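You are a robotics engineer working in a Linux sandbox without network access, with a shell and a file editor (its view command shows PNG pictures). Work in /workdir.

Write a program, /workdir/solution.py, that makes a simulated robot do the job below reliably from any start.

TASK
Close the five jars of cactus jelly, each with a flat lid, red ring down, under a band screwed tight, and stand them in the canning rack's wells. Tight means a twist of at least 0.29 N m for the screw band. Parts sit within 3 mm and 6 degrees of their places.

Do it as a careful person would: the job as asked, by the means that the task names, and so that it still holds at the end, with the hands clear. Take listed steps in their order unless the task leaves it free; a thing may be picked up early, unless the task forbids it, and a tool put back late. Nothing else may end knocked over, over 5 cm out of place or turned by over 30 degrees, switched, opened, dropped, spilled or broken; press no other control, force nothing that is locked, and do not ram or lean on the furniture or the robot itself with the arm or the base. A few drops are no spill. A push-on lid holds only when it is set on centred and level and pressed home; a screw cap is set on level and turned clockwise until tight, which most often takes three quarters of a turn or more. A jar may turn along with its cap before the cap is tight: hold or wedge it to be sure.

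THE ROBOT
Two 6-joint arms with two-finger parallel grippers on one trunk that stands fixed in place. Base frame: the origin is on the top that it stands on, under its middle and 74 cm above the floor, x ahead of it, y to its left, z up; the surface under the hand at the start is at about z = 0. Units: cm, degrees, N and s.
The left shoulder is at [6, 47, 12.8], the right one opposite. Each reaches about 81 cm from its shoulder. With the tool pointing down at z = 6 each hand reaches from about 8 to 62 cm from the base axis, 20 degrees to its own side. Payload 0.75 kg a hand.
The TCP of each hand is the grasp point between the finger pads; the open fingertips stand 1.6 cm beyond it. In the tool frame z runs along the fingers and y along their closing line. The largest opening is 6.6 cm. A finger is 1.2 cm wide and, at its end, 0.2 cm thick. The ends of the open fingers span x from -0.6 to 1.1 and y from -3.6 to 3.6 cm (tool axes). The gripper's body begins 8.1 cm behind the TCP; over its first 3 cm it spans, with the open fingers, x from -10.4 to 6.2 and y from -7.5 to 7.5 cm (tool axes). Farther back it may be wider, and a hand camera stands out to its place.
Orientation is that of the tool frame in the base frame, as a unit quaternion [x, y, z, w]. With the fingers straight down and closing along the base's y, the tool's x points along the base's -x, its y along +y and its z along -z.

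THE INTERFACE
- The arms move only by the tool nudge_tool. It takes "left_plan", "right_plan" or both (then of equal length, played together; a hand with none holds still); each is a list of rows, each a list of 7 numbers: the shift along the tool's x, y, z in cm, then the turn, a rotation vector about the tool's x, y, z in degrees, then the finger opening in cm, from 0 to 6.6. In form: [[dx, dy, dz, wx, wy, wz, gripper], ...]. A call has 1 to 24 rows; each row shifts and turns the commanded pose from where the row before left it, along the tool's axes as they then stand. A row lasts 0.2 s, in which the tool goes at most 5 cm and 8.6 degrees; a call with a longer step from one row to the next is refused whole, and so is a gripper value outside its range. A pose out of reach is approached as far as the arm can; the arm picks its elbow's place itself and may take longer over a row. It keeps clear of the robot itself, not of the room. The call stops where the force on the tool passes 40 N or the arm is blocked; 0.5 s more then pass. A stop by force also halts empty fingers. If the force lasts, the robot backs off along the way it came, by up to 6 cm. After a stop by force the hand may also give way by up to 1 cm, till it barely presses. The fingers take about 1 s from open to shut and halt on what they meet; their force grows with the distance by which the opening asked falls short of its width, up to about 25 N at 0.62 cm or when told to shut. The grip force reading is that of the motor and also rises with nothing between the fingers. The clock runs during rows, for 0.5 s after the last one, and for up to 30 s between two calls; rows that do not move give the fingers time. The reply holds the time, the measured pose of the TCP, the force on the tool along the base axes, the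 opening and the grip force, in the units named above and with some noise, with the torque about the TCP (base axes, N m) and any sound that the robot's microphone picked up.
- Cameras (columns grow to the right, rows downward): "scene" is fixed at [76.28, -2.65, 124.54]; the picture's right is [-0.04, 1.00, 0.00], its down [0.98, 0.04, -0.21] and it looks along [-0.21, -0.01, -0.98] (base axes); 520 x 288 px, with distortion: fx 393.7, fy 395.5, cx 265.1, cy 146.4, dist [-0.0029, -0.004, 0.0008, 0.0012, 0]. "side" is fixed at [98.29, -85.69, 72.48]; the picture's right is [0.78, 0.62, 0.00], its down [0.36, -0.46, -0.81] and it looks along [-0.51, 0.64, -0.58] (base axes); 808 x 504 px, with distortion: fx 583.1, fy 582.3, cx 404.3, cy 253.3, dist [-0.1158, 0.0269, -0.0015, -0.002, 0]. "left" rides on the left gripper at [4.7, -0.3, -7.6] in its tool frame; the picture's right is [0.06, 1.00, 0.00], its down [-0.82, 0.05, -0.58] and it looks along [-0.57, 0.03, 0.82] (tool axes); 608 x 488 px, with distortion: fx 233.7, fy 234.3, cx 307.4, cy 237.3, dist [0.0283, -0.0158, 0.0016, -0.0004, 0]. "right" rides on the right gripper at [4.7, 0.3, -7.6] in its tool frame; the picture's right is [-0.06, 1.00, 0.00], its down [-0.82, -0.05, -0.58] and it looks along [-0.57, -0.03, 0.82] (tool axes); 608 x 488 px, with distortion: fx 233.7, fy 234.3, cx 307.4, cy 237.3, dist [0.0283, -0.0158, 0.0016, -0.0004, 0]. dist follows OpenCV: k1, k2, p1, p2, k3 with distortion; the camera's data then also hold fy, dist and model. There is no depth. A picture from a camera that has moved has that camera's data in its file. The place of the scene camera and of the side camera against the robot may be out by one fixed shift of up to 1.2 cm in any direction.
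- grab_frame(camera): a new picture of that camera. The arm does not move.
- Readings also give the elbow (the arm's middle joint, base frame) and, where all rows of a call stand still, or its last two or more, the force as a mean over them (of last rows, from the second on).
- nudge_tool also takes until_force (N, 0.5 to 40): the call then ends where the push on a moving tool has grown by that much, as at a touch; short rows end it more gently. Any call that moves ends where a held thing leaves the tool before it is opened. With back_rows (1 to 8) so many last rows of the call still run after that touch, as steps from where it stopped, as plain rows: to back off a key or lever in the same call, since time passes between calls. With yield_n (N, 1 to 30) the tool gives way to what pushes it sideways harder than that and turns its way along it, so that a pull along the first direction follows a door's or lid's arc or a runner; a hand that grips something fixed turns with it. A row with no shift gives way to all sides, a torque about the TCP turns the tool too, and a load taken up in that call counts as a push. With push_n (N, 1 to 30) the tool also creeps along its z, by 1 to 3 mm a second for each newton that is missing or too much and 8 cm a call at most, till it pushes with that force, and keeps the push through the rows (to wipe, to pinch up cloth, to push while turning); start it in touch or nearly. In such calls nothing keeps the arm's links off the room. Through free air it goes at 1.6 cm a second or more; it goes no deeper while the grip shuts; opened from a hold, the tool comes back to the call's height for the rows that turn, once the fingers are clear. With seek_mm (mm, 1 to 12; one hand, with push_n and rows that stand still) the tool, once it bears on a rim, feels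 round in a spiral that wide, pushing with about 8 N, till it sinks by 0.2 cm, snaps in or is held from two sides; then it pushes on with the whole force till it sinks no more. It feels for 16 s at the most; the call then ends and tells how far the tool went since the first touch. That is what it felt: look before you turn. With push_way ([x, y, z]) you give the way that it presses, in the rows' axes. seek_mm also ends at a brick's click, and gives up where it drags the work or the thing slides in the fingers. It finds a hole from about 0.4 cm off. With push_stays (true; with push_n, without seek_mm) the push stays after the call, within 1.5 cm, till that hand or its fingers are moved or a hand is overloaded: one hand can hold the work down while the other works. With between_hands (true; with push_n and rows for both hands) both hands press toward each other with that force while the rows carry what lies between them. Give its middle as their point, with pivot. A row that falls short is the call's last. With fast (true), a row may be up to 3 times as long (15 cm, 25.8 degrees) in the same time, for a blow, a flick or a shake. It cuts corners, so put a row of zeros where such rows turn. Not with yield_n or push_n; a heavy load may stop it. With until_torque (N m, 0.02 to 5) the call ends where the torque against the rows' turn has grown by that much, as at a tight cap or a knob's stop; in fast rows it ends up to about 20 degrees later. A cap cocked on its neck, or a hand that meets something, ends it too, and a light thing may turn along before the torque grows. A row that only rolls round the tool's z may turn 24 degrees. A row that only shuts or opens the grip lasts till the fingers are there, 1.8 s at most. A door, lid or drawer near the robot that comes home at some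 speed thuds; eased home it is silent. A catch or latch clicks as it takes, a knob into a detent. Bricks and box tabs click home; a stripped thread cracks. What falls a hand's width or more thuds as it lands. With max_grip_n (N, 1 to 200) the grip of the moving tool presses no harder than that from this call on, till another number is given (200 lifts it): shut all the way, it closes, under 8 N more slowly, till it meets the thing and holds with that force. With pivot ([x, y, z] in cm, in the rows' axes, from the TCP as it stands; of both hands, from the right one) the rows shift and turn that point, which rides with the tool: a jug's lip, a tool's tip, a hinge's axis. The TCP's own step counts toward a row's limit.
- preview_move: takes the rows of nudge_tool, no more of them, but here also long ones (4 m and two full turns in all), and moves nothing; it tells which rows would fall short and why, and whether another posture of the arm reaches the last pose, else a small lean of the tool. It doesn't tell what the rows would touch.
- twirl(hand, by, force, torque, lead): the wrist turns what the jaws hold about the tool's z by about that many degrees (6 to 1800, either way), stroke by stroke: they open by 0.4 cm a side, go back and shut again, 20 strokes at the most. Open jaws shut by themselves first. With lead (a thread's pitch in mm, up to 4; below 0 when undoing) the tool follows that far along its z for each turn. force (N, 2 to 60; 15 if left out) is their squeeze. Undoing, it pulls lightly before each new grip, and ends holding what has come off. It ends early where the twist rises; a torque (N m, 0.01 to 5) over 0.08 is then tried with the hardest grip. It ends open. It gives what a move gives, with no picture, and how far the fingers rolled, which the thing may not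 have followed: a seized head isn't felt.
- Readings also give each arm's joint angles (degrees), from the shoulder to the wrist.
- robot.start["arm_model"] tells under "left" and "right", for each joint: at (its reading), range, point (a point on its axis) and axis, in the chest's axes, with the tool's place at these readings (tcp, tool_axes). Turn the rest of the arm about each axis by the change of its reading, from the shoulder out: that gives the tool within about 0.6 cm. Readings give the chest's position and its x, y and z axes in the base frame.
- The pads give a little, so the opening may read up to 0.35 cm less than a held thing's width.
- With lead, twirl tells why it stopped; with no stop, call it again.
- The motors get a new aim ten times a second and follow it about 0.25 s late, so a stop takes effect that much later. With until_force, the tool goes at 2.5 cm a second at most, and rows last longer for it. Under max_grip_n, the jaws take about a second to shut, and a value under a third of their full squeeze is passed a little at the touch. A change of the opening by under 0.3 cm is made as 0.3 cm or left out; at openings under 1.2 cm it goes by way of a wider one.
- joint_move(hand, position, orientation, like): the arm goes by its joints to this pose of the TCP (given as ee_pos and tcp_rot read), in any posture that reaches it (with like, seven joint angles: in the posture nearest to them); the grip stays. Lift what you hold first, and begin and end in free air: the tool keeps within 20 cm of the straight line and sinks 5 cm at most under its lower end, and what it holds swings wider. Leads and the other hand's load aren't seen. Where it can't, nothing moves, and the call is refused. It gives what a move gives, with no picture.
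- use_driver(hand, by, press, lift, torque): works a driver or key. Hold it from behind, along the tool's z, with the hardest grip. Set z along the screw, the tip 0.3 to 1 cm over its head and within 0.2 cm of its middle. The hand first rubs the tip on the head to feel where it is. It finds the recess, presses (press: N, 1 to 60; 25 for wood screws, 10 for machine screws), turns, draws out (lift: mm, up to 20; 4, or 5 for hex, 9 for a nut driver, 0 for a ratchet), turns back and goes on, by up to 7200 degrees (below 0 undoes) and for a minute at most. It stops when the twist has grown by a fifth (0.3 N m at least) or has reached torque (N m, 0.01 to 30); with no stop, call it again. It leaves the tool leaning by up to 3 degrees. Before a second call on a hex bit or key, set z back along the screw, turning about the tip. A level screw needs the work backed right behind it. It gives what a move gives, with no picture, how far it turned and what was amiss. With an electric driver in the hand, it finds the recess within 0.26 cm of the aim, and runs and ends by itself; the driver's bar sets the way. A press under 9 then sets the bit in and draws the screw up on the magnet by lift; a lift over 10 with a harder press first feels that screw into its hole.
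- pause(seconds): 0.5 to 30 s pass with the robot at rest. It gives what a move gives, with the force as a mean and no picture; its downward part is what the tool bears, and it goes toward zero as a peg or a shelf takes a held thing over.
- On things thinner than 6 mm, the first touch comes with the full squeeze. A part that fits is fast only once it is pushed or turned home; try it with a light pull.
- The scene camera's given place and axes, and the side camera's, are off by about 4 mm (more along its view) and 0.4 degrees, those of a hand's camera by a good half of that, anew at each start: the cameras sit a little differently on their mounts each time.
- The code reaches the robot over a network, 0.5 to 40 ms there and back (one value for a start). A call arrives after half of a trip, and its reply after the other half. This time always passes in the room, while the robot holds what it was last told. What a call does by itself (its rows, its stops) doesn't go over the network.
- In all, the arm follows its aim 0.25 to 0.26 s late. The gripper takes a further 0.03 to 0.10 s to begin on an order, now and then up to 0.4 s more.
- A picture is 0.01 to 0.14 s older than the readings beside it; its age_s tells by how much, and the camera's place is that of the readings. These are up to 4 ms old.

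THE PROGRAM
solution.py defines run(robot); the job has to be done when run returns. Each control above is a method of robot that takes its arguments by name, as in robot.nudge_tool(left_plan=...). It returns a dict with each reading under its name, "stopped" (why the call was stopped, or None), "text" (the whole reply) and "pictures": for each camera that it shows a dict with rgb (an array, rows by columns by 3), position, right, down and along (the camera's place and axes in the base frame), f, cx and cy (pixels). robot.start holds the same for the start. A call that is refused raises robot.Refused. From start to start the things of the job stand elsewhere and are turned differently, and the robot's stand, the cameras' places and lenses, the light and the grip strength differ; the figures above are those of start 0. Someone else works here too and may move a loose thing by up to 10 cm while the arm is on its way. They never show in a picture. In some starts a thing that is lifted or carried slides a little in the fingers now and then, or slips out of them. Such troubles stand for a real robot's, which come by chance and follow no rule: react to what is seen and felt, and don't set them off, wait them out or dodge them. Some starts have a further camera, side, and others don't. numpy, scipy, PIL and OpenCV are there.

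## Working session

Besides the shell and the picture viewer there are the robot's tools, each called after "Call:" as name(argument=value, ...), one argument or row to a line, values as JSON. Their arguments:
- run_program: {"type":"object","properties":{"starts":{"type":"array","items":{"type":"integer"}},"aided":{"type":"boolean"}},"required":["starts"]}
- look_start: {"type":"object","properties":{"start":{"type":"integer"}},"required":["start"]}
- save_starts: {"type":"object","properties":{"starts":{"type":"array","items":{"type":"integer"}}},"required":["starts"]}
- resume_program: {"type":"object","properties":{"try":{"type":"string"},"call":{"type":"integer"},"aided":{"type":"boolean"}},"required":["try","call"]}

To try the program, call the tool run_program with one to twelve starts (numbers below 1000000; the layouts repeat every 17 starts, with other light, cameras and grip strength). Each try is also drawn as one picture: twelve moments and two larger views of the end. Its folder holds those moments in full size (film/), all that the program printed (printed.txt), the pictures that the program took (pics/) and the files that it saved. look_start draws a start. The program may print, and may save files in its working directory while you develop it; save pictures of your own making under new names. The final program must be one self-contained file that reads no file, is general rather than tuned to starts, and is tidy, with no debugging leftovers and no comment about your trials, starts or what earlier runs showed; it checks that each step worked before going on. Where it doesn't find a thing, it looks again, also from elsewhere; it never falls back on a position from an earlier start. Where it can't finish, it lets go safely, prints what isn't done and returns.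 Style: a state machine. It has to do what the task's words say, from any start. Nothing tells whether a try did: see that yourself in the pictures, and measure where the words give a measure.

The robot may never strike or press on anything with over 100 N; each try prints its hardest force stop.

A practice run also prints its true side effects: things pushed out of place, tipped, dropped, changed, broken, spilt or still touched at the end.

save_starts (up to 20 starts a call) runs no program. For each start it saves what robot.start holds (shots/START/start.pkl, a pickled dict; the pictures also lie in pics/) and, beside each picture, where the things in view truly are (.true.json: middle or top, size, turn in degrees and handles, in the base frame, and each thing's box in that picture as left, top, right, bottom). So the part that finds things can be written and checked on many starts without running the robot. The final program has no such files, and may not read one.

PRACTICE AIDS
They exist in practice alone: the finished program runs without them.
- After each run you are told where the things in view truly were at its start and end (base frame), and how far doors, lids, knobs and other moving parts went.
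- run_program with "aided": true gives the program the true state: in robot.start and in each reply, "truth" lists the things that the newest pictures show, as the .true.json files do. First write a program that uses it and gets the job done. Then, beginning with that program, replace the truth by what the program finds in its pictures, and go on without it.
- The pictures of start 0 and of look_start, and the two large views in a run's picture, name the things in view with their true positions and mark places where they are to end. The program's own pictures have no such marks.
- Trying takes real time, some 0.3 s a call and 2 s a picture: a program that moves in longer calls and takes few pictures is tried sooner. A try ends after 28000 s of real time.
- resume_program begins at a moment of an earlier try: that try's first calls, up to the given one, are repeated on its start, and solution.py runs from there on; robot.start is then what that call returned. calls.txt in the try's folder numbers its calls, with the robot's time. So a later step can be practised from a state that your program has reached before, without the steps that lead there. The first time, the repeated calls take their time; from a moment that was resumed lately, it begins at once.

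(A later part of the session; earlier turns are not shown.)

```bash
cd /workdir; cat src/c_arm.py
```

```text
# ---------------------------------------------------------------- the arms

OPEN = 6.6
JOINTS = [0, 1, 3, 4, 5, 6]
BACKLASH = np.array([0.25, 0.2, 0.56, 0.1, 0.16, 0.33])
SOFTNESS = np.array([0.23, 0.23, 0.25, 0.0, 0.0, 0.0])  # degrees per N m
# How far off the readings may be: joint zeros (degrees), the arm's foot, the tool's place (cm) and its turn.
ERROR_SPREAD = np.array([0.01, 1.0, 1.0, 3.0, 3.0, 3.0, 0.01, 0.01, 0.5, 0.3, 0.3, 0.3, 0.4, 0.4, 0.4])


# The hand's bulk in the tool frame: rail, mount, camera and wrist, and one finger counted from its pad.
PALM = np.vstack([box((-2.5, 2.5), (-7.5, 7.5), (-8.1, -11.1)), box((-10.4, -6.0), (-2.2, 2.2), (-8.0, -12.0)),
                  box((3.2, 6.2), (-1.8, 1.8), (-7.6, -11.0)), box((-2.5, 2.5), (-2.5, 2.5), (-11.1, -22.5))])
FINGER = np.vstack([box((-2.0, 2.35), (0.75, 4.3), (-5.6, -8.0)), *(
    np.linspace(tip, root, 8) for tip, root in (([TIP_BACK, TIP_THICK, TIP_Z], [2.3, 3.3, -5.4]), ([TIP_BACK, 0, TIP_Z], [2.3, 0.7, -5.4]),
                                               ([TIP_FRONT, 0, TIP_Z], [-2.3, 0.6, -4.4]), ([TIP_FRONT, TIP_THICK, TIP_Z], [-2.3, 2.6, -5.4])))])
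# The links' undersides, from their joints: toward the next joint, along the joint's axis, and up.
UPPER_ARM = np.vstack([box((12.0, 30.0), (-2.2, 2.2), (-1.4, -1.4), 1.2), box((28.3, 28.3), (-4.7, 4.7), (-7.6, -1.4), 1.2)]) @ turn(EY, 11.3)
FOREARM = np.vstack([box((0.0, 6.0), (-5.1, 5.1), (-1.7, -1.7), 1.5), box((7.5, 30.0), (-2.4, 2.4), (-2.2, -2.2), 1.6)])
BERTH = 2.0  # the room that the arms like to keep round them


class Link:
    """The robot and its newest readings."""

    def __init__(self, robot):
        self.robot, self.reading = robot, robot.start
        self.count = 0  # DEV
        self.truth = robot.start.get("truth")  # DEV

    def call(self, name, **arguments):
        self.count += 1  # DEV
        try:
            reply = getattr(self.robot, name)(**arguments)
        except self.robot.Refused as refusal:
            raise Trouble(f"the robot refused a call ({refusal})") from refusal
        if "left_ee_pos" in reply:
            self.reading = reply
        self.truth = reply.get("truth") or self.truth  # DEV
        return reply


class Linkage:
    """An arm's kinematics, and the errors of its readings as far as its camera has shown them."""

    def __init__(self, start, hand):
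        model, chest, origin = start["arm_model"][hand], np.array(start["chest axes"]).T, start["chest position"]
        self.zero, self.limits = np.array(model["at"])[JOINTS], np.array(model["range"])[JOINTS]
        self.points = np.array(model["point"])[JOINTS] @ chest.T + origin
        self.axes = unit(np.array(model["axis"])[JOINTS] @ chest.T)
        u, _, v = np.linalg.svd(chest @ np.array(model["tool_axes"]).T)
        self.tool = chest @ model["tcp"] + origin, u @ v
        self.error = np.zeros(len(ERROR_SPREAD))
        self.sightings = []

    def chain(self, q):
        """The tool's pose as it is read at these angles, and each joint's place and axis."""
        rotation, shift, points, axes = np.eye(3), np.zeros(3), [], []
        for point, axis, angle in zip(self.points, self.axes, q - self.zero):
            points.append(rotation @ point + shift)
            axes.append(rotation @ axis)
            joint = turn(axis, angle)
            rotation, shift = rotation @ joint, shift + rotation @ (point - joint @ point)
        return rotation @ self.tool[0] + shift, rotation @ self.tool[1], np.array(points), np.array(axes)

    def true_chain(self, q):
        p, r, points, axes = self.chain(q + self.error[:6])
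        foot, shift, twist = self.error[6:].reshape(3, 3)
        return p + foot + r @ shift, r @ to_matrix(twist), points + foot, axes

    @staticmethod
    def jacobian(point, points, axes):
        return np.vstack([cross(axes, point - points).T * RADIAN, axes.T])

    def angles(self, reading, hand):
        """The joint angles, refined by the finer readings of the tool and the elbow."""
        rough = np.array(reading[hand + "_joint angles"])[JOINTS]
        p, r, points, axes = self.chain(rough)
        elbow = self.jacobian(points[2], points, axes)[:3] * [1, 1, 0, 0, 0, 0]
        seen = Rotation.from_quat(reading[hand + "_tcp_rot"]).as_matrix()
        misfit = np.r_[reading[hand + "_ee_pos"] - p, to_vector(seen @ r.T), reading[hand + "_elbow"] - points[2]]
        weight = 1 / np.repeat([0.01, 0.04, 0.015, 0.04, 0.04], 3)
        rows = np.vstack([self.jacobian(p, points, axes), elbow, np.eye(6)]) * weight[:, None]
        return rough + np.linalg.lstsq(rows, np.r_[misfit, np.zeros(6)] * weight, rcond=None)[0]

    def solve(self, p, r, q, point=np.zeros(3)):
        """Angles near q for a true pose, and the miss. With a straight wrist it may turn round the tool's point."""
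        q, goal = np.array(q, float), p + r @ point
        weight = np.array([50, 50, 50, 5, 5, 0.5])
        for _ in range(40):
            at, axes_now, points, axes = self.true_chain(q)
            at = at + axes_now @ point
            misfit = np.r_[goal - at, to_vector(r @ axes_now.T)]
            calm = np.eye(6)[3] * max(np.cos(q[4] * RADIAN), 0) ** 16 / 6
            rows = np.vstack([self.jacobian(at, points, axes) * weight[:, None], calm, 0.02 * np.eye(6)])
            step = np.linalg.lstsq(rows, np.r_[misfit * weight, -calm @ q, np.zeros(6)], rcond=None)[0]
            q = np.clip(q + step / max(1, np.abs(step).max() / 15), *(self.limits + [3, -3]).T)
            if np.abs(step).max() < 0.005:
                break
        return q, size(misfit * [1, 1, 1, 0.1, 0.1, 0.02])

    def calibrate(self):
        """Finds the errors under which all sightings of each part agree, with level tops at their usual heights."""
        heights = dict(sighting[1:3] for sighting in self.sightings)
        keys, count, places = list(heights), len(self.error), {}
        for slack in (10.0, 4.0, 2.0, 2.0, 2.0):
            chains = {q: self.true_chain(np.array(q)) for q in {sighting[0] for sighting in self.sightings}}
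            basis, rows, misfits = np.eye(count + 3 * len(keys)), [], []
            for q, key, _, eye, centre, normal in self.sightings:
                p, r, points, axes = chains[q]
                at, up, sight, column = p + r @ centre, r @ normal, r @ (centre - eye), count + 3 * keys.index(key)
                row, weight = np.zeros((5, len(basis))), np.eye(5) / 0.05
                row[:3, :count] = np.c_[self.jacobian(at, points, axes)[:3], np.eye(3), r, cross(r.T, at - p).T * RADIAN]
                row[3:, :count] = np.c_[cross(axes, up).T, np.zeros((3, 6)), cross(r.T, up).T][:2] * RADIAN
                row[:3, column:column + 3] = -np.eye(3)
                far = max(size(sight), 15)
                weight[:3, :3] = np.vstack([spokes(unit(sight), 4)[:2] / (0.0025 * far), unit(sight) / (0.0007 * far ** 2)])
                rows.append(weight @ row)
                misfits.append(weight @ np.r_[places.setdefault(key, at) - at, -up[:2]])
            rows = np.vstack([*rows, basis[count + 2::3] / 0.1])
            misfits = np.concatenate([*misfits, [(heights[key] - places[key][2]) / 0.1 for key in keys]])
            weighted, prior = rows.T / (1 + (misfits / slack) ** 2), basis[:count] / ERROR_SPREAD[:, None]
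            step = np.linalg.solve(weighted @ rows + prior.T @ prior, weighted @ misfits - prior.T @ (self.error / ERROR_SPREAD))
            self.error = self.error + step[:count]
            places = {key: places[key] + shift for key, shift in zip(keys, step[count:].reshape(-1, 3))}
        self.fitness = np.median(np.abs(misfits[:5 * len(self.sightings)].reshape(-1, 5)), 0)  # DEV
        return places


class Arm:
    """Moves one hand by true poses, making up for the joints' friction, and takes its pictures."""

    def __init__(self, link, hand, room):
        self.link, self.hand, self.room, self.model = link, hand, room, Linkage(link.robot.start, hand)
        self.shoulder, self.opening, self.load, self.held = self.model.points[1], OPEN, 0.0, None
        self.known, self.camera_errors, self.astray = (None, None), [], False
        self.restart()

    def read(self, name):
        return np.array(self.link.reading[f"{self.hand}_{name}"])

    @property
    def q(self):
        if self.known[0] is not self.link.reading:
            self.known = self.link.reading, self.model.angles(self.link.reading, self.hand)
        return self.known[1]

    @property
    def pose(self):
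        return self.model.true_chain(self.q)[:2]

    @property
    def width(self):
        return float(self.read("gripper_width"))

    @property
    def carried(self):
        return self.held.moved(*self.pose)

    @property
    def gripping(self):
        return self.width > max(self.opening + 0.08, 0.3)

    def touches(self, part):
        """Whether both fingers bear on a part that is given in the tool frame."""
        face = np.vstack([np.linspace([x, 0, TIP_Z], [1.9 * x - 0.5, 0.16, 0], 4) for x in (TIP_FRONT, 0.4, TIP_BACK)])
        return all(-1.3 < part.distance((face + EY * self.width / 2) * [1, side, 1]).min() < 0.35 for side in (1, -1))

    def hold(self, part, load=0.0):
        p, r = self.pose
        self.held, self.load = part.moved(-r.T @ p, r.T), load

    def restart(self):
        """After a stop the robot's command is where the tool stands."""
        self.command, self.bias, self.aim, self.anchor = self.model.chain(self.q)[:2], np.zeros(6), self.pose, PAD

    def facing(self, p):
        return bearing(np.asarray(p) - self.shoulder)

    def play(self, rows, **options):
        for first in range(0, len(rows), 24):
            plan = [[float(v) for v in row] for row in rows[first:first + 24]]
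            reply = self.link.call("nudge_tool", **{self.hand + "_plan": plan}, **options)
            self.astray = self.astray or any("out of reach" in name for name in reply)
            if any("out of reach" in name for name in reply): print("  !", self.link.count, [v for k, v in reply.items() if "reach" in k])  # DEV
            if reply["stopped"]: print("  ! stop", self.link.count, [l for l in reply["text"].split("\n") if l.startswith(self.hand + "_") and l[len(self.hand) + 1] in "ecg" or ":" not in l[:22]], len(plan))  # DEV
            if reply["stopped"]:
                self.restart()
                raise Trouble(reply["stopped"].split(";")[0])

    def send(self, commands):
        """Commands one set of joint angles after the other."""
        rows = []
        for command in commands:
            (p0, r0), (p, r) = self.command, self.model.chain(command)[:2]
            spin = to_vector(r0.T @ r)
            n = int(max(1, np.ceil(size(p - p0) / 4.9), np.ceil(size(spin) / 8.5)))
            rows += [[*((r0 @ to_matrix(spin * i / n)).T @ (p - p0) / n), *(spin / n), self.opening] for i in range(n)]
            self.command = p, r
        self.play(rows)

    def lead(self, q, way, push=0.0):
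        """How far the joints' command has to be ahead for them to move this way and push down with this force."""
        p, r, points, axes = self.model.chain(q)
        levers = [self.model.jacobian(at, points, axes)[2] / RADIAN / 100 for at in (p, points[2], points[4], p - 10 * r[:, 2])]
        torque = levers[0] * (self.load - push)
        burden = np.eye(6)[1] * (sum(levers[1:]) + 0.12 * torque)
        sag = 1.25 * burden + 0.9 * np.eye(6)[1] + SOFTNESS * torque * [1, 0.35, 1, 1, 1, 1]
        return self.bias + sag + way * (BACKLASH + 0.5 * np.abs(burden))

    def track(self, path, learn=True):
        """Follows joint angles; each joint is led by its backlash, in the way that it is moving."""
        path = np.vstack([self.q, path])
        ways = np.clip(np.diff(path, axis=0) * (len(path) - 1) / 0.06, -1, 1)
        commands = [q + self.lead(q, way) for q, way in zip(path, np.vstack([ways[0], ways]))]
        self.send(commands[int(len(ways) == 1):])
        if learn:
            miss = path[-1] - self.q
            self.bias = np.clip(self.bias + (abs(ways[-1]) > 0.9) * np.where(abs(miss) > 0.25, 0.8, 0.5) * miss, -2.5, 2.5)

    def put(self, point, at, r=None, step=2.0, spin_step=6.0, exact=None, learn=True):
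        """Takes a point of the tool straight to a place, and to within exact cm if that is given."""
        q, (p0, r0), r = self.q, self.pose, self.aim[1] if r is None else r
        spin, first, path = to_vector(r0.T @ r), p0 + r0 @ point, []
        n = int(max(1, np.ceil(size(at - first) / step), np.ceil(size(spin) / spin_step)))
        for share in np.arange(1, n + 1) / n:
            axes = r0 @ to_matrix(spin * share)
            q, miss = self.model.solve(first + share * (at - first) - axes @ point, axes, q, point)
            if miss > (0.4 if share == 1 else 2.0):
                raise Trouble(f"the {self.hand} hand does not reach {at.round()}")
            path.append(q)
        self.track(path, learn)
        self.aim, self.anchor = (at - r @ point, r), point
        if exact:
            self.settle(point, exact)

    def shift(self, by, **options):
        self.put(self.anchor, self.aim[0] + self.aim[1] @ self.anchor + by, **options)

    def settle(self, point, exact):
        """Trims the pose with as few joints as will do, since each joint that moves lands a little off."""
        weight, before = 1 / np.repeat([0.03, 0.4], 3), np.inf
        for _ in range(5):
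            p, r, points, axes = self.model.true_chain(self.q)
            goal_p, goal_r = self.model.true_chain(self.model.solve(*self.aim, self.q, point)[0])[:2]
            misfit = np.r_[goal_p + goal_r @ point - p - r @ point, to_vector(goal_r @ r.T)]
            if size(misfit[:3]) < exact and size(misfit[3:]) < 1 or size(misfit[:3]) > max(0.3, 0.85 * before):
                return
            before, choices = size(misfit[:3]), []
            for base, shoulder, elbow, roll in itertools.product((0, 1), repeat=4):
                rows = self.model.jacobian(p + r @ point, points, axes) * weight[:, None] * [base, shoulder, elbow, 1, 1, roll]
                step = np.linalg.solve(rows.T @ rows + 0.3 * np.eye(6), rows.T @ (misfit * weight))
                cost = size(rows @ step - misfit * weight) ** 2 + size(0.08 * rows) ** 2 + 0.3 * step @ step
                choices.append((cost, step))
            self.track([self.q + min(choices, key=lambda choice: choice[0])[1]])

    def posture(self, point, at, r, near=None):
        """Joint angles, with elbow and wrist both bent, that put a point of the tool at a place; None if there are none."""
        if near is None:
            base = self.model.zero[0] + self.model.axes[0, 2] * (self.facing(at) - self.facing(self.model.tool[0]))
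            near = [base, 10, 80, 0, max(90 - angle_between(r[:, 2], -UP), 45), 0]
        q, miss = self.model.solve(at - r @ point, r, near, point)
        return q if miss < 0.25 and q[2] > 27 and q[4] > 13 else None

    def bulk(self, q):
        """Points that fill the arm's links, the hand and what it holds."""
        p, r, points, axes = self.model.true_chain(q)
        finger = FINGER + [0, self.opening / 2, 0]
        tool = np.vstack([PALM, finger, finger * [1, -1, 1], *([self.held.outline()] if self.held else [])])
        links = [points[first] + shape @ np.array([way, axes[1], cross(way, axes[1])]) for first, shape, way in
                 ((1, UPPER_ARM, unit(points[2] - points[1])), (2, FOREARM, unit(points[4] - points[2])))]
        return np.vstack([p + tool @ r.T, *links])

    def room_at(self, q, spare=()):
        return -np.inf if q is None else self.room.distance(self.bulk(q), spare)

    def raised(self, q, level):
        """The posture lifted, and drawn in as far as it must be, till the hand is above a level."""
        (p, r), rise = self.model.true_chain(q)[:2], level - self.bulk(q)[:-len(UPPER_ARM) - len(FOREARM), 2].min()
        for pull in (0.0, 0.3, 0.6, 1.0) if rise > 0 else ():
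            lifted = self.posture(np.zeros(3), p + rise * (UP - pull * heading(self.facing(p))), r, q)
            if lifted is not None:
                return lifted
        return q

    def stages(self, q0, q1, step):
        """Into how many steps of this length the move between two postures falls."""
        (p0, r0), (p1, r1) = self.model.true_chain(q0)[:2], self.model.true_chain(q1)[:2]
        spin = max(size(to_vector(r0.T @ r1)), np.abs(q1 - q0).max())
        return int(np.ceil(max(size(p1 - p0) / step, spin / (1.8 * step))))

    def route(self, start, goal, spare):
        """The lowest way between two postures that has room, as the postures at its corners."""
        routes = []
        for level in (0.0, 4.0, 6.2, 9.0, 13.2, 17.0, 22.0, 29.0):
            corners = [start, self.raised(start, level), self.raised(goal, level), goal]
            path = np.vstack([np.linspace(a, b, self.stages(a, b, 2.5) + 1) for a, b in zip(corners, corners[1:])])
            gaps = np.array([self.room_at(q, spare) for q in path])
            steps = 0.4 * np.arange(len(path)) - 0.6
            wanted = np.minimum(BERTH, np.minimum(gaps[0] + steps, gaps[-1] + steps[::-1]))
            routes.append((np.min(gaps - wanted), corners))
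            if routes[-1][0] >= 0:
                break
        spare_room, corners = max(routes, key=lambda route: route[0])
        if spare_room < 0: print("  ! tight route", self.hand, round(spare_room, 2))  # DEV
        if spare_room < -BERTH:
            raise Trouble(f"there is no free way for the {self.hand} arm")
        return corners

    def travel(self, point, at, r, spare=(), exact=None):
        """Takes a point of the tool to a place, round what is in the way, starting and stopping gently."""
        goal = self.posture(point, at, r)
        if goal is None:
            raise Trouble(f"the {self.hand} hand does not reach {at.round()}")
        if self.astray:
            self.astray = False
            self.link.call("joint_move", hand=self.hand, position=self.read("ee_pos").tolist(),
                           orientation=self.read("tcp_rot").tolist(), like=self.read("joint angles").tolist())
            self.restart()
        corners = self.route(self.q, goal, spare)
        for a, b in zip(corners, corners[1:]):
            count = self.stages(a, b, 2.0 if self.load else 3.5)
            stops = np.linspace(a, b, int(np.ceil(count / 19)) + 1)
            for first, last in zip(stops, stops[1:]):
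                speeds = np.r_[0.3, 0.7, np.ones(int(np.ceil(count / (len(stops) - 1))) - 1), 0.6, 0.25]
                self.track(first + np.outer(np.cumsum(speeds) / speeds.sum(), last - first))
        self.aim, self.anchor = (at - r @ point, r), point
        if exact:
            self.settle(point, exact)

    def view(self, place, distance, pitch, roll=0.0, yaw=0.0, study_fingers=False):
        """A picture of a place from this distance; the hand leans out farther where it must."""
        aside = np.copysign(0.5 * distance + 1.5, -self.held.centre[1] - 1) if self.held else 0.0
        point = np.array([4.7 - 0.14 * distance, aside, 0.99 * distance - 7.6])
        for more in range(0, 50, 7):
            r = attitude(self.facing(place) + yaw, pitch + more, roll)
            if self.room_at(self.posture(point, place, r)) > 0.5 * BERTH:
                self.travel(point, place, r)
                shot = self.look(study_fingers)
                if self.held:
                    shot.hide(self.carried.outline(), 4)
                return shot
        raise Trouble(f"the {self.hand} camera gets no view of {place.round()}")

    def park(self):
        """Draws the hand back above the arm's own side of the top."""
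        at = at_height(self.shoulder, 24.0) + 30.0 * EX
        if size(self.pose[0] - at) > 5:
            self.travel(PAD, at, attitude(0.0, 15.0))

    def fingers(self, *openings, force=200.0):
        self.opening = openings[-1]
        self.play([[0, 0, 0, 0, 0, 0, opening] for opening in openings], max_grip_n=force)
        return self.width

    def open(self):
        """The gripper leaves out small changes, so from a light grip it opens by way of a narrower aim."""
        for detour, force in (([], 200.0), ([OPEN - 0.5], 4.0), ([OPEN - 0.5], 200.0)):
            if self.opening < OPEN or self.width < OPEN - 0.06 or self.read("finger_force") > 2.5:
                self.fingers(*detour, OPEN, force=force)

    def let_go(self, opening=OPEN):
        self.held, self.load = None, 0.0
        if opening < OPEN:
            self.fingers(opening)
        else:
            self.open()

    def withdraw(self):
        """Lifts the hand off whatever it was at."""
        self.aim = self.pose
        if not self.held:
            self.let_go(OPEN if self.opening > 3 else 2.6)
        if self.aim[0][2] < 15 or self.room_at(self.q) < 1:
            self.shift(4.5 * UP, step=0.7, learn=False)

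    def release(self):
        """The last resort: what is held is lowered till it touches, and let go."""
        with suppress(Trouble):
            if self.held:
                down = 2.0 * self.pose[1][2]
                self.play([[*-down, 0, 0, 0, self.opening]] * int(self.pose[0][2] / 2), until_force=15.0)
        with suppress(Trouble):
            self.let_go(OPEN if self.opening > 3 else 2.6)
            self.play([[0, 0, -2.0, 0, 0, 0, self.opening]] * 3)

    def look(self, study_fingers=False):
        """A picture of the hand camera, placed in the true frame."""
        shot = Shot(self.link.call("grab_frame", camera=self.hand)["pictures"][self.hand])
        p, r = self.model.chain(self.q)[:2]
        shot.move(-r.T @ p, r.T)
        shot.q = self.q
        if study_fingers:
            self.camera_errors.append(camera_error(shot, self.width, np.zeros(3)))
        best = sorted(self.camera_errors, key=lambda error: -error[1])[:5]
        shot.origin = shot.origin + (np.median([error[0] for error in best], 0) if best else 0)
        shot.hide_fingers(np.zeros(3), np.eye(3), self.width)
        shot.tool = np.zeros(3), np.eye(3)
        self.place(shot)
        keep(self, shot)  # DEV
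        return shot

    def place(self, shot):
        """Puts a shot where the newest calibration has it."""
        (p0, r0), (p, r) = shot.tool, self.model.true_chain(shot.q)[:2]
        shot.move(p - r @ r0.T @ p0, r @ r0.T)
        shot.tool = p, r

    def note(self, shot, key, height, seen):
        p, r = shot.tool
        self.model.sightings.append((tuple(shot.q), key, height, (shot.origin - p) @ r, (seen.centre - p) @ r, seen.normal @ r))
```

```bash
cd /workdir; grep -n "" runs/080_start10/log.txt | sed -n 1,90p | cut -c1-230
```

```text
1:0 == survey t 0 real 1
2:26 calibrated left 53 [-0.    0.07  0.04 -1.12 -0.51  0.14 -0.   -0.    0.09  0.01  0.11 -0.39 -0.01 -0.09 -0.  ] [0.33 0.49 0.24 0.37 0.33] 4 -1.5
3:50 calibrated right 30 [ 0.    0.06 -0.06 -1.99 -1.19  1.93 -0.    0.    0.05  0.07  0.13 -0.02 -0.15 -0.39  0.03] [0.35 0.37 0.52 0.25 0.39] 4 -6.0
4:51 scene shift [-0.94  0.48  0.  ] [54.26 -9.57  0.  ]
5:51    left -0.54 -2.34
6:51    right 1.22 -1.72
7:51 == choose_station t 111 real 115
8:51 station [39.08 12.47  1.  ] 15
9:51 == next_step t 111 real 116
10:51 == take_band t 111 real 116
11:53 examine band [40.65 13.47  2.9 ] lean 0.2 q 0.67 1.00 | true [40.5, 12.9, 1.8] d [0.15 0.57 0.27] tilt 0
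12:59 hold band q 0.85 0.56 moved [0.04 0.26 0.14] 0.8 w 0.86 33.2 ahead/up [0.37 0.72] True
13:59 hold band [40.69 13.69  6.09] lean 0.7 q 0.85 0.56 | true [40.5, 13.2, 4.9] d [0.19 0.5  0.36] tilt 0
14:59 == put_aside t 122 real 126
15:63 hold band q 0.73 0.53 moved [ 0.05 -0.05  0.02] 1.8 w 0.86 33.0 ahead/up [0.43 0.66] True
16:63 hold band [42.36 36.83  5.52] lean 2.7 q 0.73 0.53 | true [42.3, 36.5, 4.3] d [0.05 0.29 0.39] tilt 1
17:68 == next_step t 135 real 141
18:68 == take_lid t 135 real 141
19:71 examine lid [51.69 18.34  2.71] lean 0.6 q 0.71 1.00 | true [51.6, 18.0, 2.4] d [0.09 0.34 0.13] tilt 0
20:77 at [ 0.28 -0.19  0.32] [ 9.1 -4.7 -2.7]
21:80 hold lid q 0.53 0.90 moved [-0.02  0.16  0.06] 0.6 w 6.09 9.2 ahead/up [-1.66  1.02] True
22:80 hold lid [51.37 18.62  5.39] lean 1.0 q 0.53 0.90 | true [51.2, 18.2, 5.0] d [0.17 0.42 0.21] tilt 1
23:80 == next_step t 149 real 155
24:80 == take_jar t 149 real 155
25:83 examine jar [ 50.87 -27.67  10.49] lean 0.3 q 0.83 1.00 | true [50.6, -28.2, 5.8] d [ 0.27  0.55 -0.11] tilt 0
26:88 examine jar [ 50.76 -27.67  10.53] lean 0.3 q 0.75 1.00 | true [50.6, -28.2, 5.8] d [ 0.15  0.55 -0.07] tilt 0
27:96 at [-0.01  0.03 -0.16] [1.5 1.3 2.5]
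28:99 hold jar q 0.45 0.42 moved [0.   0.01 0.08] 0.1 w 6.16 33.2 ahead/up [-1.78  1.99] True
29:99 hold jar q 0.45 0.42 moved [0.   0.01 0.08] 0.1 w 6.16 33.2 ahead/up [-1.78  1.99] True
30:99 hold jar [ 50.7  -27.73  13.69] lean 0.4 q 0.45 0.42 | true [50.6, -28.2, 8.9] d [ 0.13  0.44 -0.01] tilt 1
31:99 == bring_jar t 174 real 194
32:104 hold jar q 0.61 0.41 moved [-0.01  0.07 -0.02] 0.2 w 6.16 33.1 ahead/up [-1.73  1.97] True
33:104 hold jar [39.09 12.58 13.79] lean 0.4 q 0.61 0.41 | true [39.4, 12.2, 8.9] d [-0.27  0.38  0.09] tilt 0
34:110 == inspect_station t 194 real 227
35:113 work shows jar off 0.44 rise 0.20 lean 0.9
36:113 top jar [39.45 12.72 10.8 ] lean 0.9 q 0.65 0.77 | true [39.3, 12.3, 5.8] d [0.21 0.38 0.2 ] tilt 0
37:113 == set_lid t 202 real 240
38:115 hold lid q 0.55 0.90 moved [-0.03  0.07  0.06] 0.5 w 6.07 9.4 ahead/up [-1.75  1.07] True
39:115 hold lid [41.03 11.08 14.83] lean 0.9 q 0.55 0.90 | true [40.8, 10.5, 14.4] d [0.24 0.58 0.25] tilt 1
40:115 under it [ 0.09  0.13 -0.  ] q 0.92 0.15
41:115 Trouble: the jar is not where it was
42:115 == regroup t 204 real 244
43:115 == take_stock t 204 real 244
44:117 work shows jar off 0.10 rise 0.03 lean 0.5
45:117 top jar [39.41 12.82 10.83] lean 0.5 q 0.64 0.82 | true [39.3, 12.3, 5.8] d [0.12 0.47 0.23] tilt 0
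46:117 == next_step t 207 real 249
47:117 == inspect_station t 207 real 249
48:119 work shows jar off 0.07 rise 0.04 lean 0.6
49:119 top jar [39.45 12.79 10.84] lean 0.6 q 0.65 0.85 | true [39.3, 12.3, 5.8] d [0.16 0.45 0.24] tilt 0
50:119 == set_lid t 208 real 252
51:121 hold lid q 0.53 0.90 moved [-0.01 -0.03 -0.05] 0.1 w 6.07 9.3 ahead/up [-1.74  1.01] True
52:121 hold lid [41.13 10.89 14.75] lean 0.1 q 0.53 0.90 | true [40.9, 10.4, 14.4] d [0.23 0.49 0.17] tilt 1
53:121 under it [ 0.09  0.07 -0.05] q 0.88 0.15
54:121 Trouble: the jar is not where it was
55:121 == regroup t 211 real 256
56:121 == take_stock t 211 real 256
57:123 work shows jar off 0.02 rise -0.05 lean 0.5
58:123 top jar [39.44 12.78 10.78] lean 0.5 q 0.67 0.85 | true [39.3, 12.3, 5.8] d [0.1  0.47 0.18] tilt 0
59:123 == next_step t 213 real 259
60:123 == inspect_station t 213 real 259
61:125 work shows jar off 0.06 rise -0.04 lean 0.3
62:125 top jar [39.41 12.75 10.8 ] lean 0.3 q 0.68 0.85 | true [39.3, 12.3, 5.8] d [0.11 0.43 0.2 ] tilt 0
63:125 == set_lid t 215 real 262
64:127 hold lid q 0.53 0.90 moved [0.01 0.   0.03] 0.0 w 6.07 8.4 ahead/up [-1.74  1.04] True
65:127 hold lid [41.15 10.98 14.71] lean 0.3 q 0.53 0.90 | true [40.9, 10.5, 14.3] d [0.25 0.48 0.23] tilt 1
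66:127 under it [ 0.14  0.09 -0.02] q 0.91 0.13
67:127 Trouble: the jar is not where it was
68:127 == regroup t 217 real 266
69:127 == take_stock t 217 real 266
70:129 work shows jar off 0.01 rise 0.01 lean 1.2
71:129 top jar [39.41 12.75 10.81] lean 1.2 q 0.65 0.84 | true [39.3, 12.3, 5.8] d [0.03 0.39 0.21] tilt 0
72:129 == next_step t 220 real 270
73:129 == inspect_station t 220 real 270
74:131 work shows jar off 0.04 rise 0.03 lean 1.1
75:131 top jar [39.45 12.76 10.82] lean 1.1 q 0.64 0.85 | true [39.3, 12.3, 5.8] d [0.06 0.42 0.23] tilt 0
76:131 == set_lid t 222 real 273
77:133 hold lid q 0.52 0.90 moved [-0.01  0.03 -0.02] 0.0 w 6.07 9.0 ahead/up [-1.77  1.02] True
78:133 hold lid [41.21 10.94 14.78] lean 0.1 q 0.52 0.90 | true [41.0, 10.4, 14.4] d [0.21 0.54 0.2 ] tilt 1
79:133 under it [ 0.11  0.1  -0.02] q 0.88 0.15
80:133 Trouble: the jar is not where it was
81:133 == regroup t 224 real 277
82:133 == put_aside t 224 real 277
83:136 hold lid q 0.55 0.89 moved [ 0.06 -0.07 -0.05] 0.6 w 6.07 8.6 ahead/up [-1.68  0.97] True
84:136 hold lid [51.8  17.72  5.1 ] lean 0.7 q 0.55 0.89 | true [51.7, 17.3, 4.7] d [0.1  0.42 0.22] tilt 1
85:144 == next_step t 240 real 300
86:144 == inspect_station t 240 real 300
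87:148 work shows jar off 0.12 rise 0.07 lean 0.3
88:148 top jar [39.44 12.88 10.89] lean 0.3 q 0.83 1.00 | true [39.3, 12.3, 5.8] d [0.17 0.59 0.29] tilt 0
89:148 == take_lid t 245 real 305
90:150 examine lid [51.72 17.54  2.78] lean 0.5 q 0.68 1.00 | true [51.6, 17.2, 2.4] d [0.12 0.34 0.2 ] tilt 0
```

```bash
cd /workdir; for s in 1 9 13 14; do echo "--- $s"; grep -n -m1 "Trouble" runs/080_start$s/log.txt; n=$(grep -n -m1 "Trouble" runs/080_start$s/log.txt | cut -d: -f1); sed -n "$((n-14)),$((n+10))p" runs/080_start$s/log.txt | cut -c1-200; done
```

```text
--- 1
53:141 Trouble: the jar is not where it was
114 under it [ 0.02  0.02 -0.06] q 0.69 0.54
121 above [-0.07 -0.01 -0.03]
122 lowered [ 0.02 -0.06 -0.04] [-0.4 -2.   2.6]
127 == inspect_station t 217 real 265
130 work shows lid off 0.06 rise 0.16 lean 0.4
130 top lid [39.44 10.66 10.96] lean 0.4 q 0.87 1.00 | true [39.3, 10.7, 10.6] d [ 0.14 -0.04  0.18] tilt 0
130 == take_band t 220 real 268
133 examine band [36.44 21.03  2.92] lean 0.2 q 0.56 1.00 | true [36.3, 21.0, 1.8] d [0.14 0.03 0.29] tilt 0
139 hold band q 0.89 0.57 moved [-0.02  0.06  0.02] 0.3 w 0.78 32.3 ahead/up [0.43 0.52] True
139 hold band [36.43 21.04  5.82] lean 0.8 q 0.89 0.57 | true [36.3, 21.0, 4.7] d [0.14 0.03 0.29] tilt 1
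139 == set_band t 231 real 277
141 hold band q 0.97 0.57 moved [0.03 0.05 0.01] 1.0 w 0.76 31.7 ahead/up [0.42 0.52] True
141 hold band [40.44  9.75 14.74] lean 0.8 q 0.97 0.57 | true [40.4, 9.8, 13.7] d [ 0.05 -0.04  0.21] tilt 1
141 under it [-0.52  0.69 -0.36] q 0.00 0.48
141 Trouble: the jar is not where it was
141 == regroup t 234 real 283
141 == take_stock t 234 real 283
145 Trouble: the jar in work is not seen
145 == regroup t 238 real 290
145 == take_stock t 238 real 290
149 Trouble: the jar in work is not seen
149 == regroup t 244 real 297
149 == take_stock t 244 real 297
153 Trouble: the jar in work is not seen
153 == regroup t 248 real 304
--- 9
54:152 Trouble: the jar is not where it was
121 under it [0.02 0.03 0.1 ] q 0.98 0.34
128 above [-0.06 -0.08  0.05]
129 lowered [ 0.03 -0.02  0.14] [-0.5 -1.7  4.3]
134 == inspect_station t 227 real 269
137 work shows lid off 0.05 rise 0.25 lean 0.2
137 top lid [35.74 17.71 10.98] lean 0.2 q 0.80 1.00 | true [35.6, 17.4, 10.6] d [0.14 0.31 0.2 ] tilt 0
137 == take_band t 230 real 272
140 examine band [30.17 27.93  2.89] lean 11.4 q 0.63 1.00 | true [30.3, 27.6, 1.8] d [0.03 0.31 0.27] tilt 16
150 hold band q 0.81 0.58 moved [0.08 0.02 0.08] 4.3 w 0.84 32.9 ahead/up [0.37 0.98] True
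150 hold band [30.14 27.92  5.95] lean 16.2 q 0.81 0.58 | true [30.4, 27.6, 4.8] d [-0.02  0.3   0.35] tilt 16
150 == set_band t 244 real 283
152 hold band q 0.89 0.58 moved [0.01 0.01 0.02] 2.0 w 0.84 32.9 ahead/up [0.51 0.37] True
152 hold band [36.65 16.58 14.73] lean 1.7 q 0.89 0.58 | true [36.4, 16.4, 13.7] d [0.24 0.21 0.2 ] tilt 2
152 under it [-0.75 -0.58  0.28] q 0.00 0.36
152 Trouble: the jar is not where it was
152 == regroup t 248 real 289
152 == take_stock t 248 real 289
156 Trouble: the jar in work is not seen
156 == regroup t 252 real 295
156 == take_stock t 252 real 295
160 Trouble: the jar in work is not seen
160 == regroup t 257 real 301
160 == take_stock t 257 real 301
164 Trouble: the jar in work is not seen
164 == regroup t 262 real 307
--- 13
53:158 Trouble: the jar is not where it was
133 under it [-0.01  0.03  0.04] q 0.97 0.23
138 above [ 0.18 -0.11  0.22]
139 lowered [ 0.12 -0.08  0.28] [0.5 0.6 5.3]
144 == inspect_station t 230 real 228
147 work shows lid off 0.09 rise 0.16 lean 0.5
147 top lid [39.38  8.86 11.04] lean 0.5 q 0.83 1.00 | true [40.5, 8.9, 10.6] d [-1.12 -0.04  0.26] tilt 0
147 == take_band t 233 real 230
150 examine band [35.48 20.23  2.85] lean 2.1 q 0.56 1.00 | true [36.5, 20.2, 1.8] d [-1.05  0.02  0.22] tilt 0
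156 hold band q 0.83 0.56 moved [-0.1  -0.01  0.17] 2.7 w 0.81 32.9 ahead/up [0.39 0.6 ] True
156 hold band [35.42 20.03  6.04] lean 0.6 q 0.83 0.56 | true [36.5, 20.0, 4.9] d [-1.07  0.02  0.31] tilt 0
156 == set_band t 244 real 242
158 hold band q 0.91 0.56 moved [-0.03  0.03  0.  ] 0.7 w 0.81 33.2 ahead/up [0.35 0.62] True
158 hold band [40.46  7.86 15.  ] lean 1.1 q 0.91 0.56 | true [41.7, 7.9, 13.9] d [-1.22 -0.03  0.27] tilt 1
158 under it [ 0.01 -0.95  0.06] q 0.00 0.30
158 Trouble: the jar is not where it was
158 == regroup t 247 real 248
158 == take_stock t 247 real 248
162 Trouble: the jar in work is not seen
162 == regroup t 252 real 254
162 == take_stock t 252 real 254
166 Trouble: the jar in work is not seen
166 == regroup t 257 real 260
166 == take_stock t 257 real 260
170 Trouble: the jar in work is not seen
170 == regroup t 262 real 267
--- 14
53:154 Trouble: the jar is not where it was
123 under it [-0.02 -0.02  0.01] q 0.65 0.48
130 above [-0.05  0.02 -0.05]
131 lowered [ 0.04 -0.08  0.01] [ 1.1 -1.5  4.2]
136 == inspect_station t 229 real 226
139 work shows lid off 0.03 rise 0.24 lean 0.2
139 top lid [41.15  9.09 11.  ] lean 0.2 q 0.78 1.00 | true [41.2, 8.9, 10.6] d [-0.06  0.19  0.22] tilt 0
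139 == take_band t 232 real 229
142 examine band [42.27 20.44  2.84] lean 0.9 q 0.73 1.00 | true [42.5, 20.2, 1.8] d [-0.24  0.22  0.21] tilt 0
151 hold band q 0.86 0.58 moved [-0.28  0.18  0.07] 1.4 w 0.84 33.0 ahead/up [0.26 0.56] True
151 hold band [42.21 20.46  5.92] lean 0.7 q 0.86 0.58 | true [42.5, 20.2, 4.9] d [-0.28  0.26  0.19] tilt 1
151 == set_band t 245 real 241
154 hold band q 0.82 0.57 moved [-0.01 -0.04  0.04] 0.2 w 0.84 32.7 ahead/up [0.28 0.57] True
154 hold band [42.19  8.07 14.79] lean 0.5 q 0.82 0.57 | true [42.3, 7.8, 13.8] d [-0.1   0.27  0.16] tilt 0
154 under it [-1.09  0.44 -0.1 ] q 0.08 0.48
154 Trouble: the jar is not where it was
154 == regroup t 249 real 248
154 == take_stock t 249 real 248
158 Trouble: the jar in work is not seen
158 == regroup t 254 real 255
158 == take_stock t 254 real 255
162 Trouble: the jar in work is not seen
162 == regroup t 259 real 262
162 == take_stock t 259 real 263
166 Trouble: the jar in work is not seen
166 == regroup t 265 real 269
```

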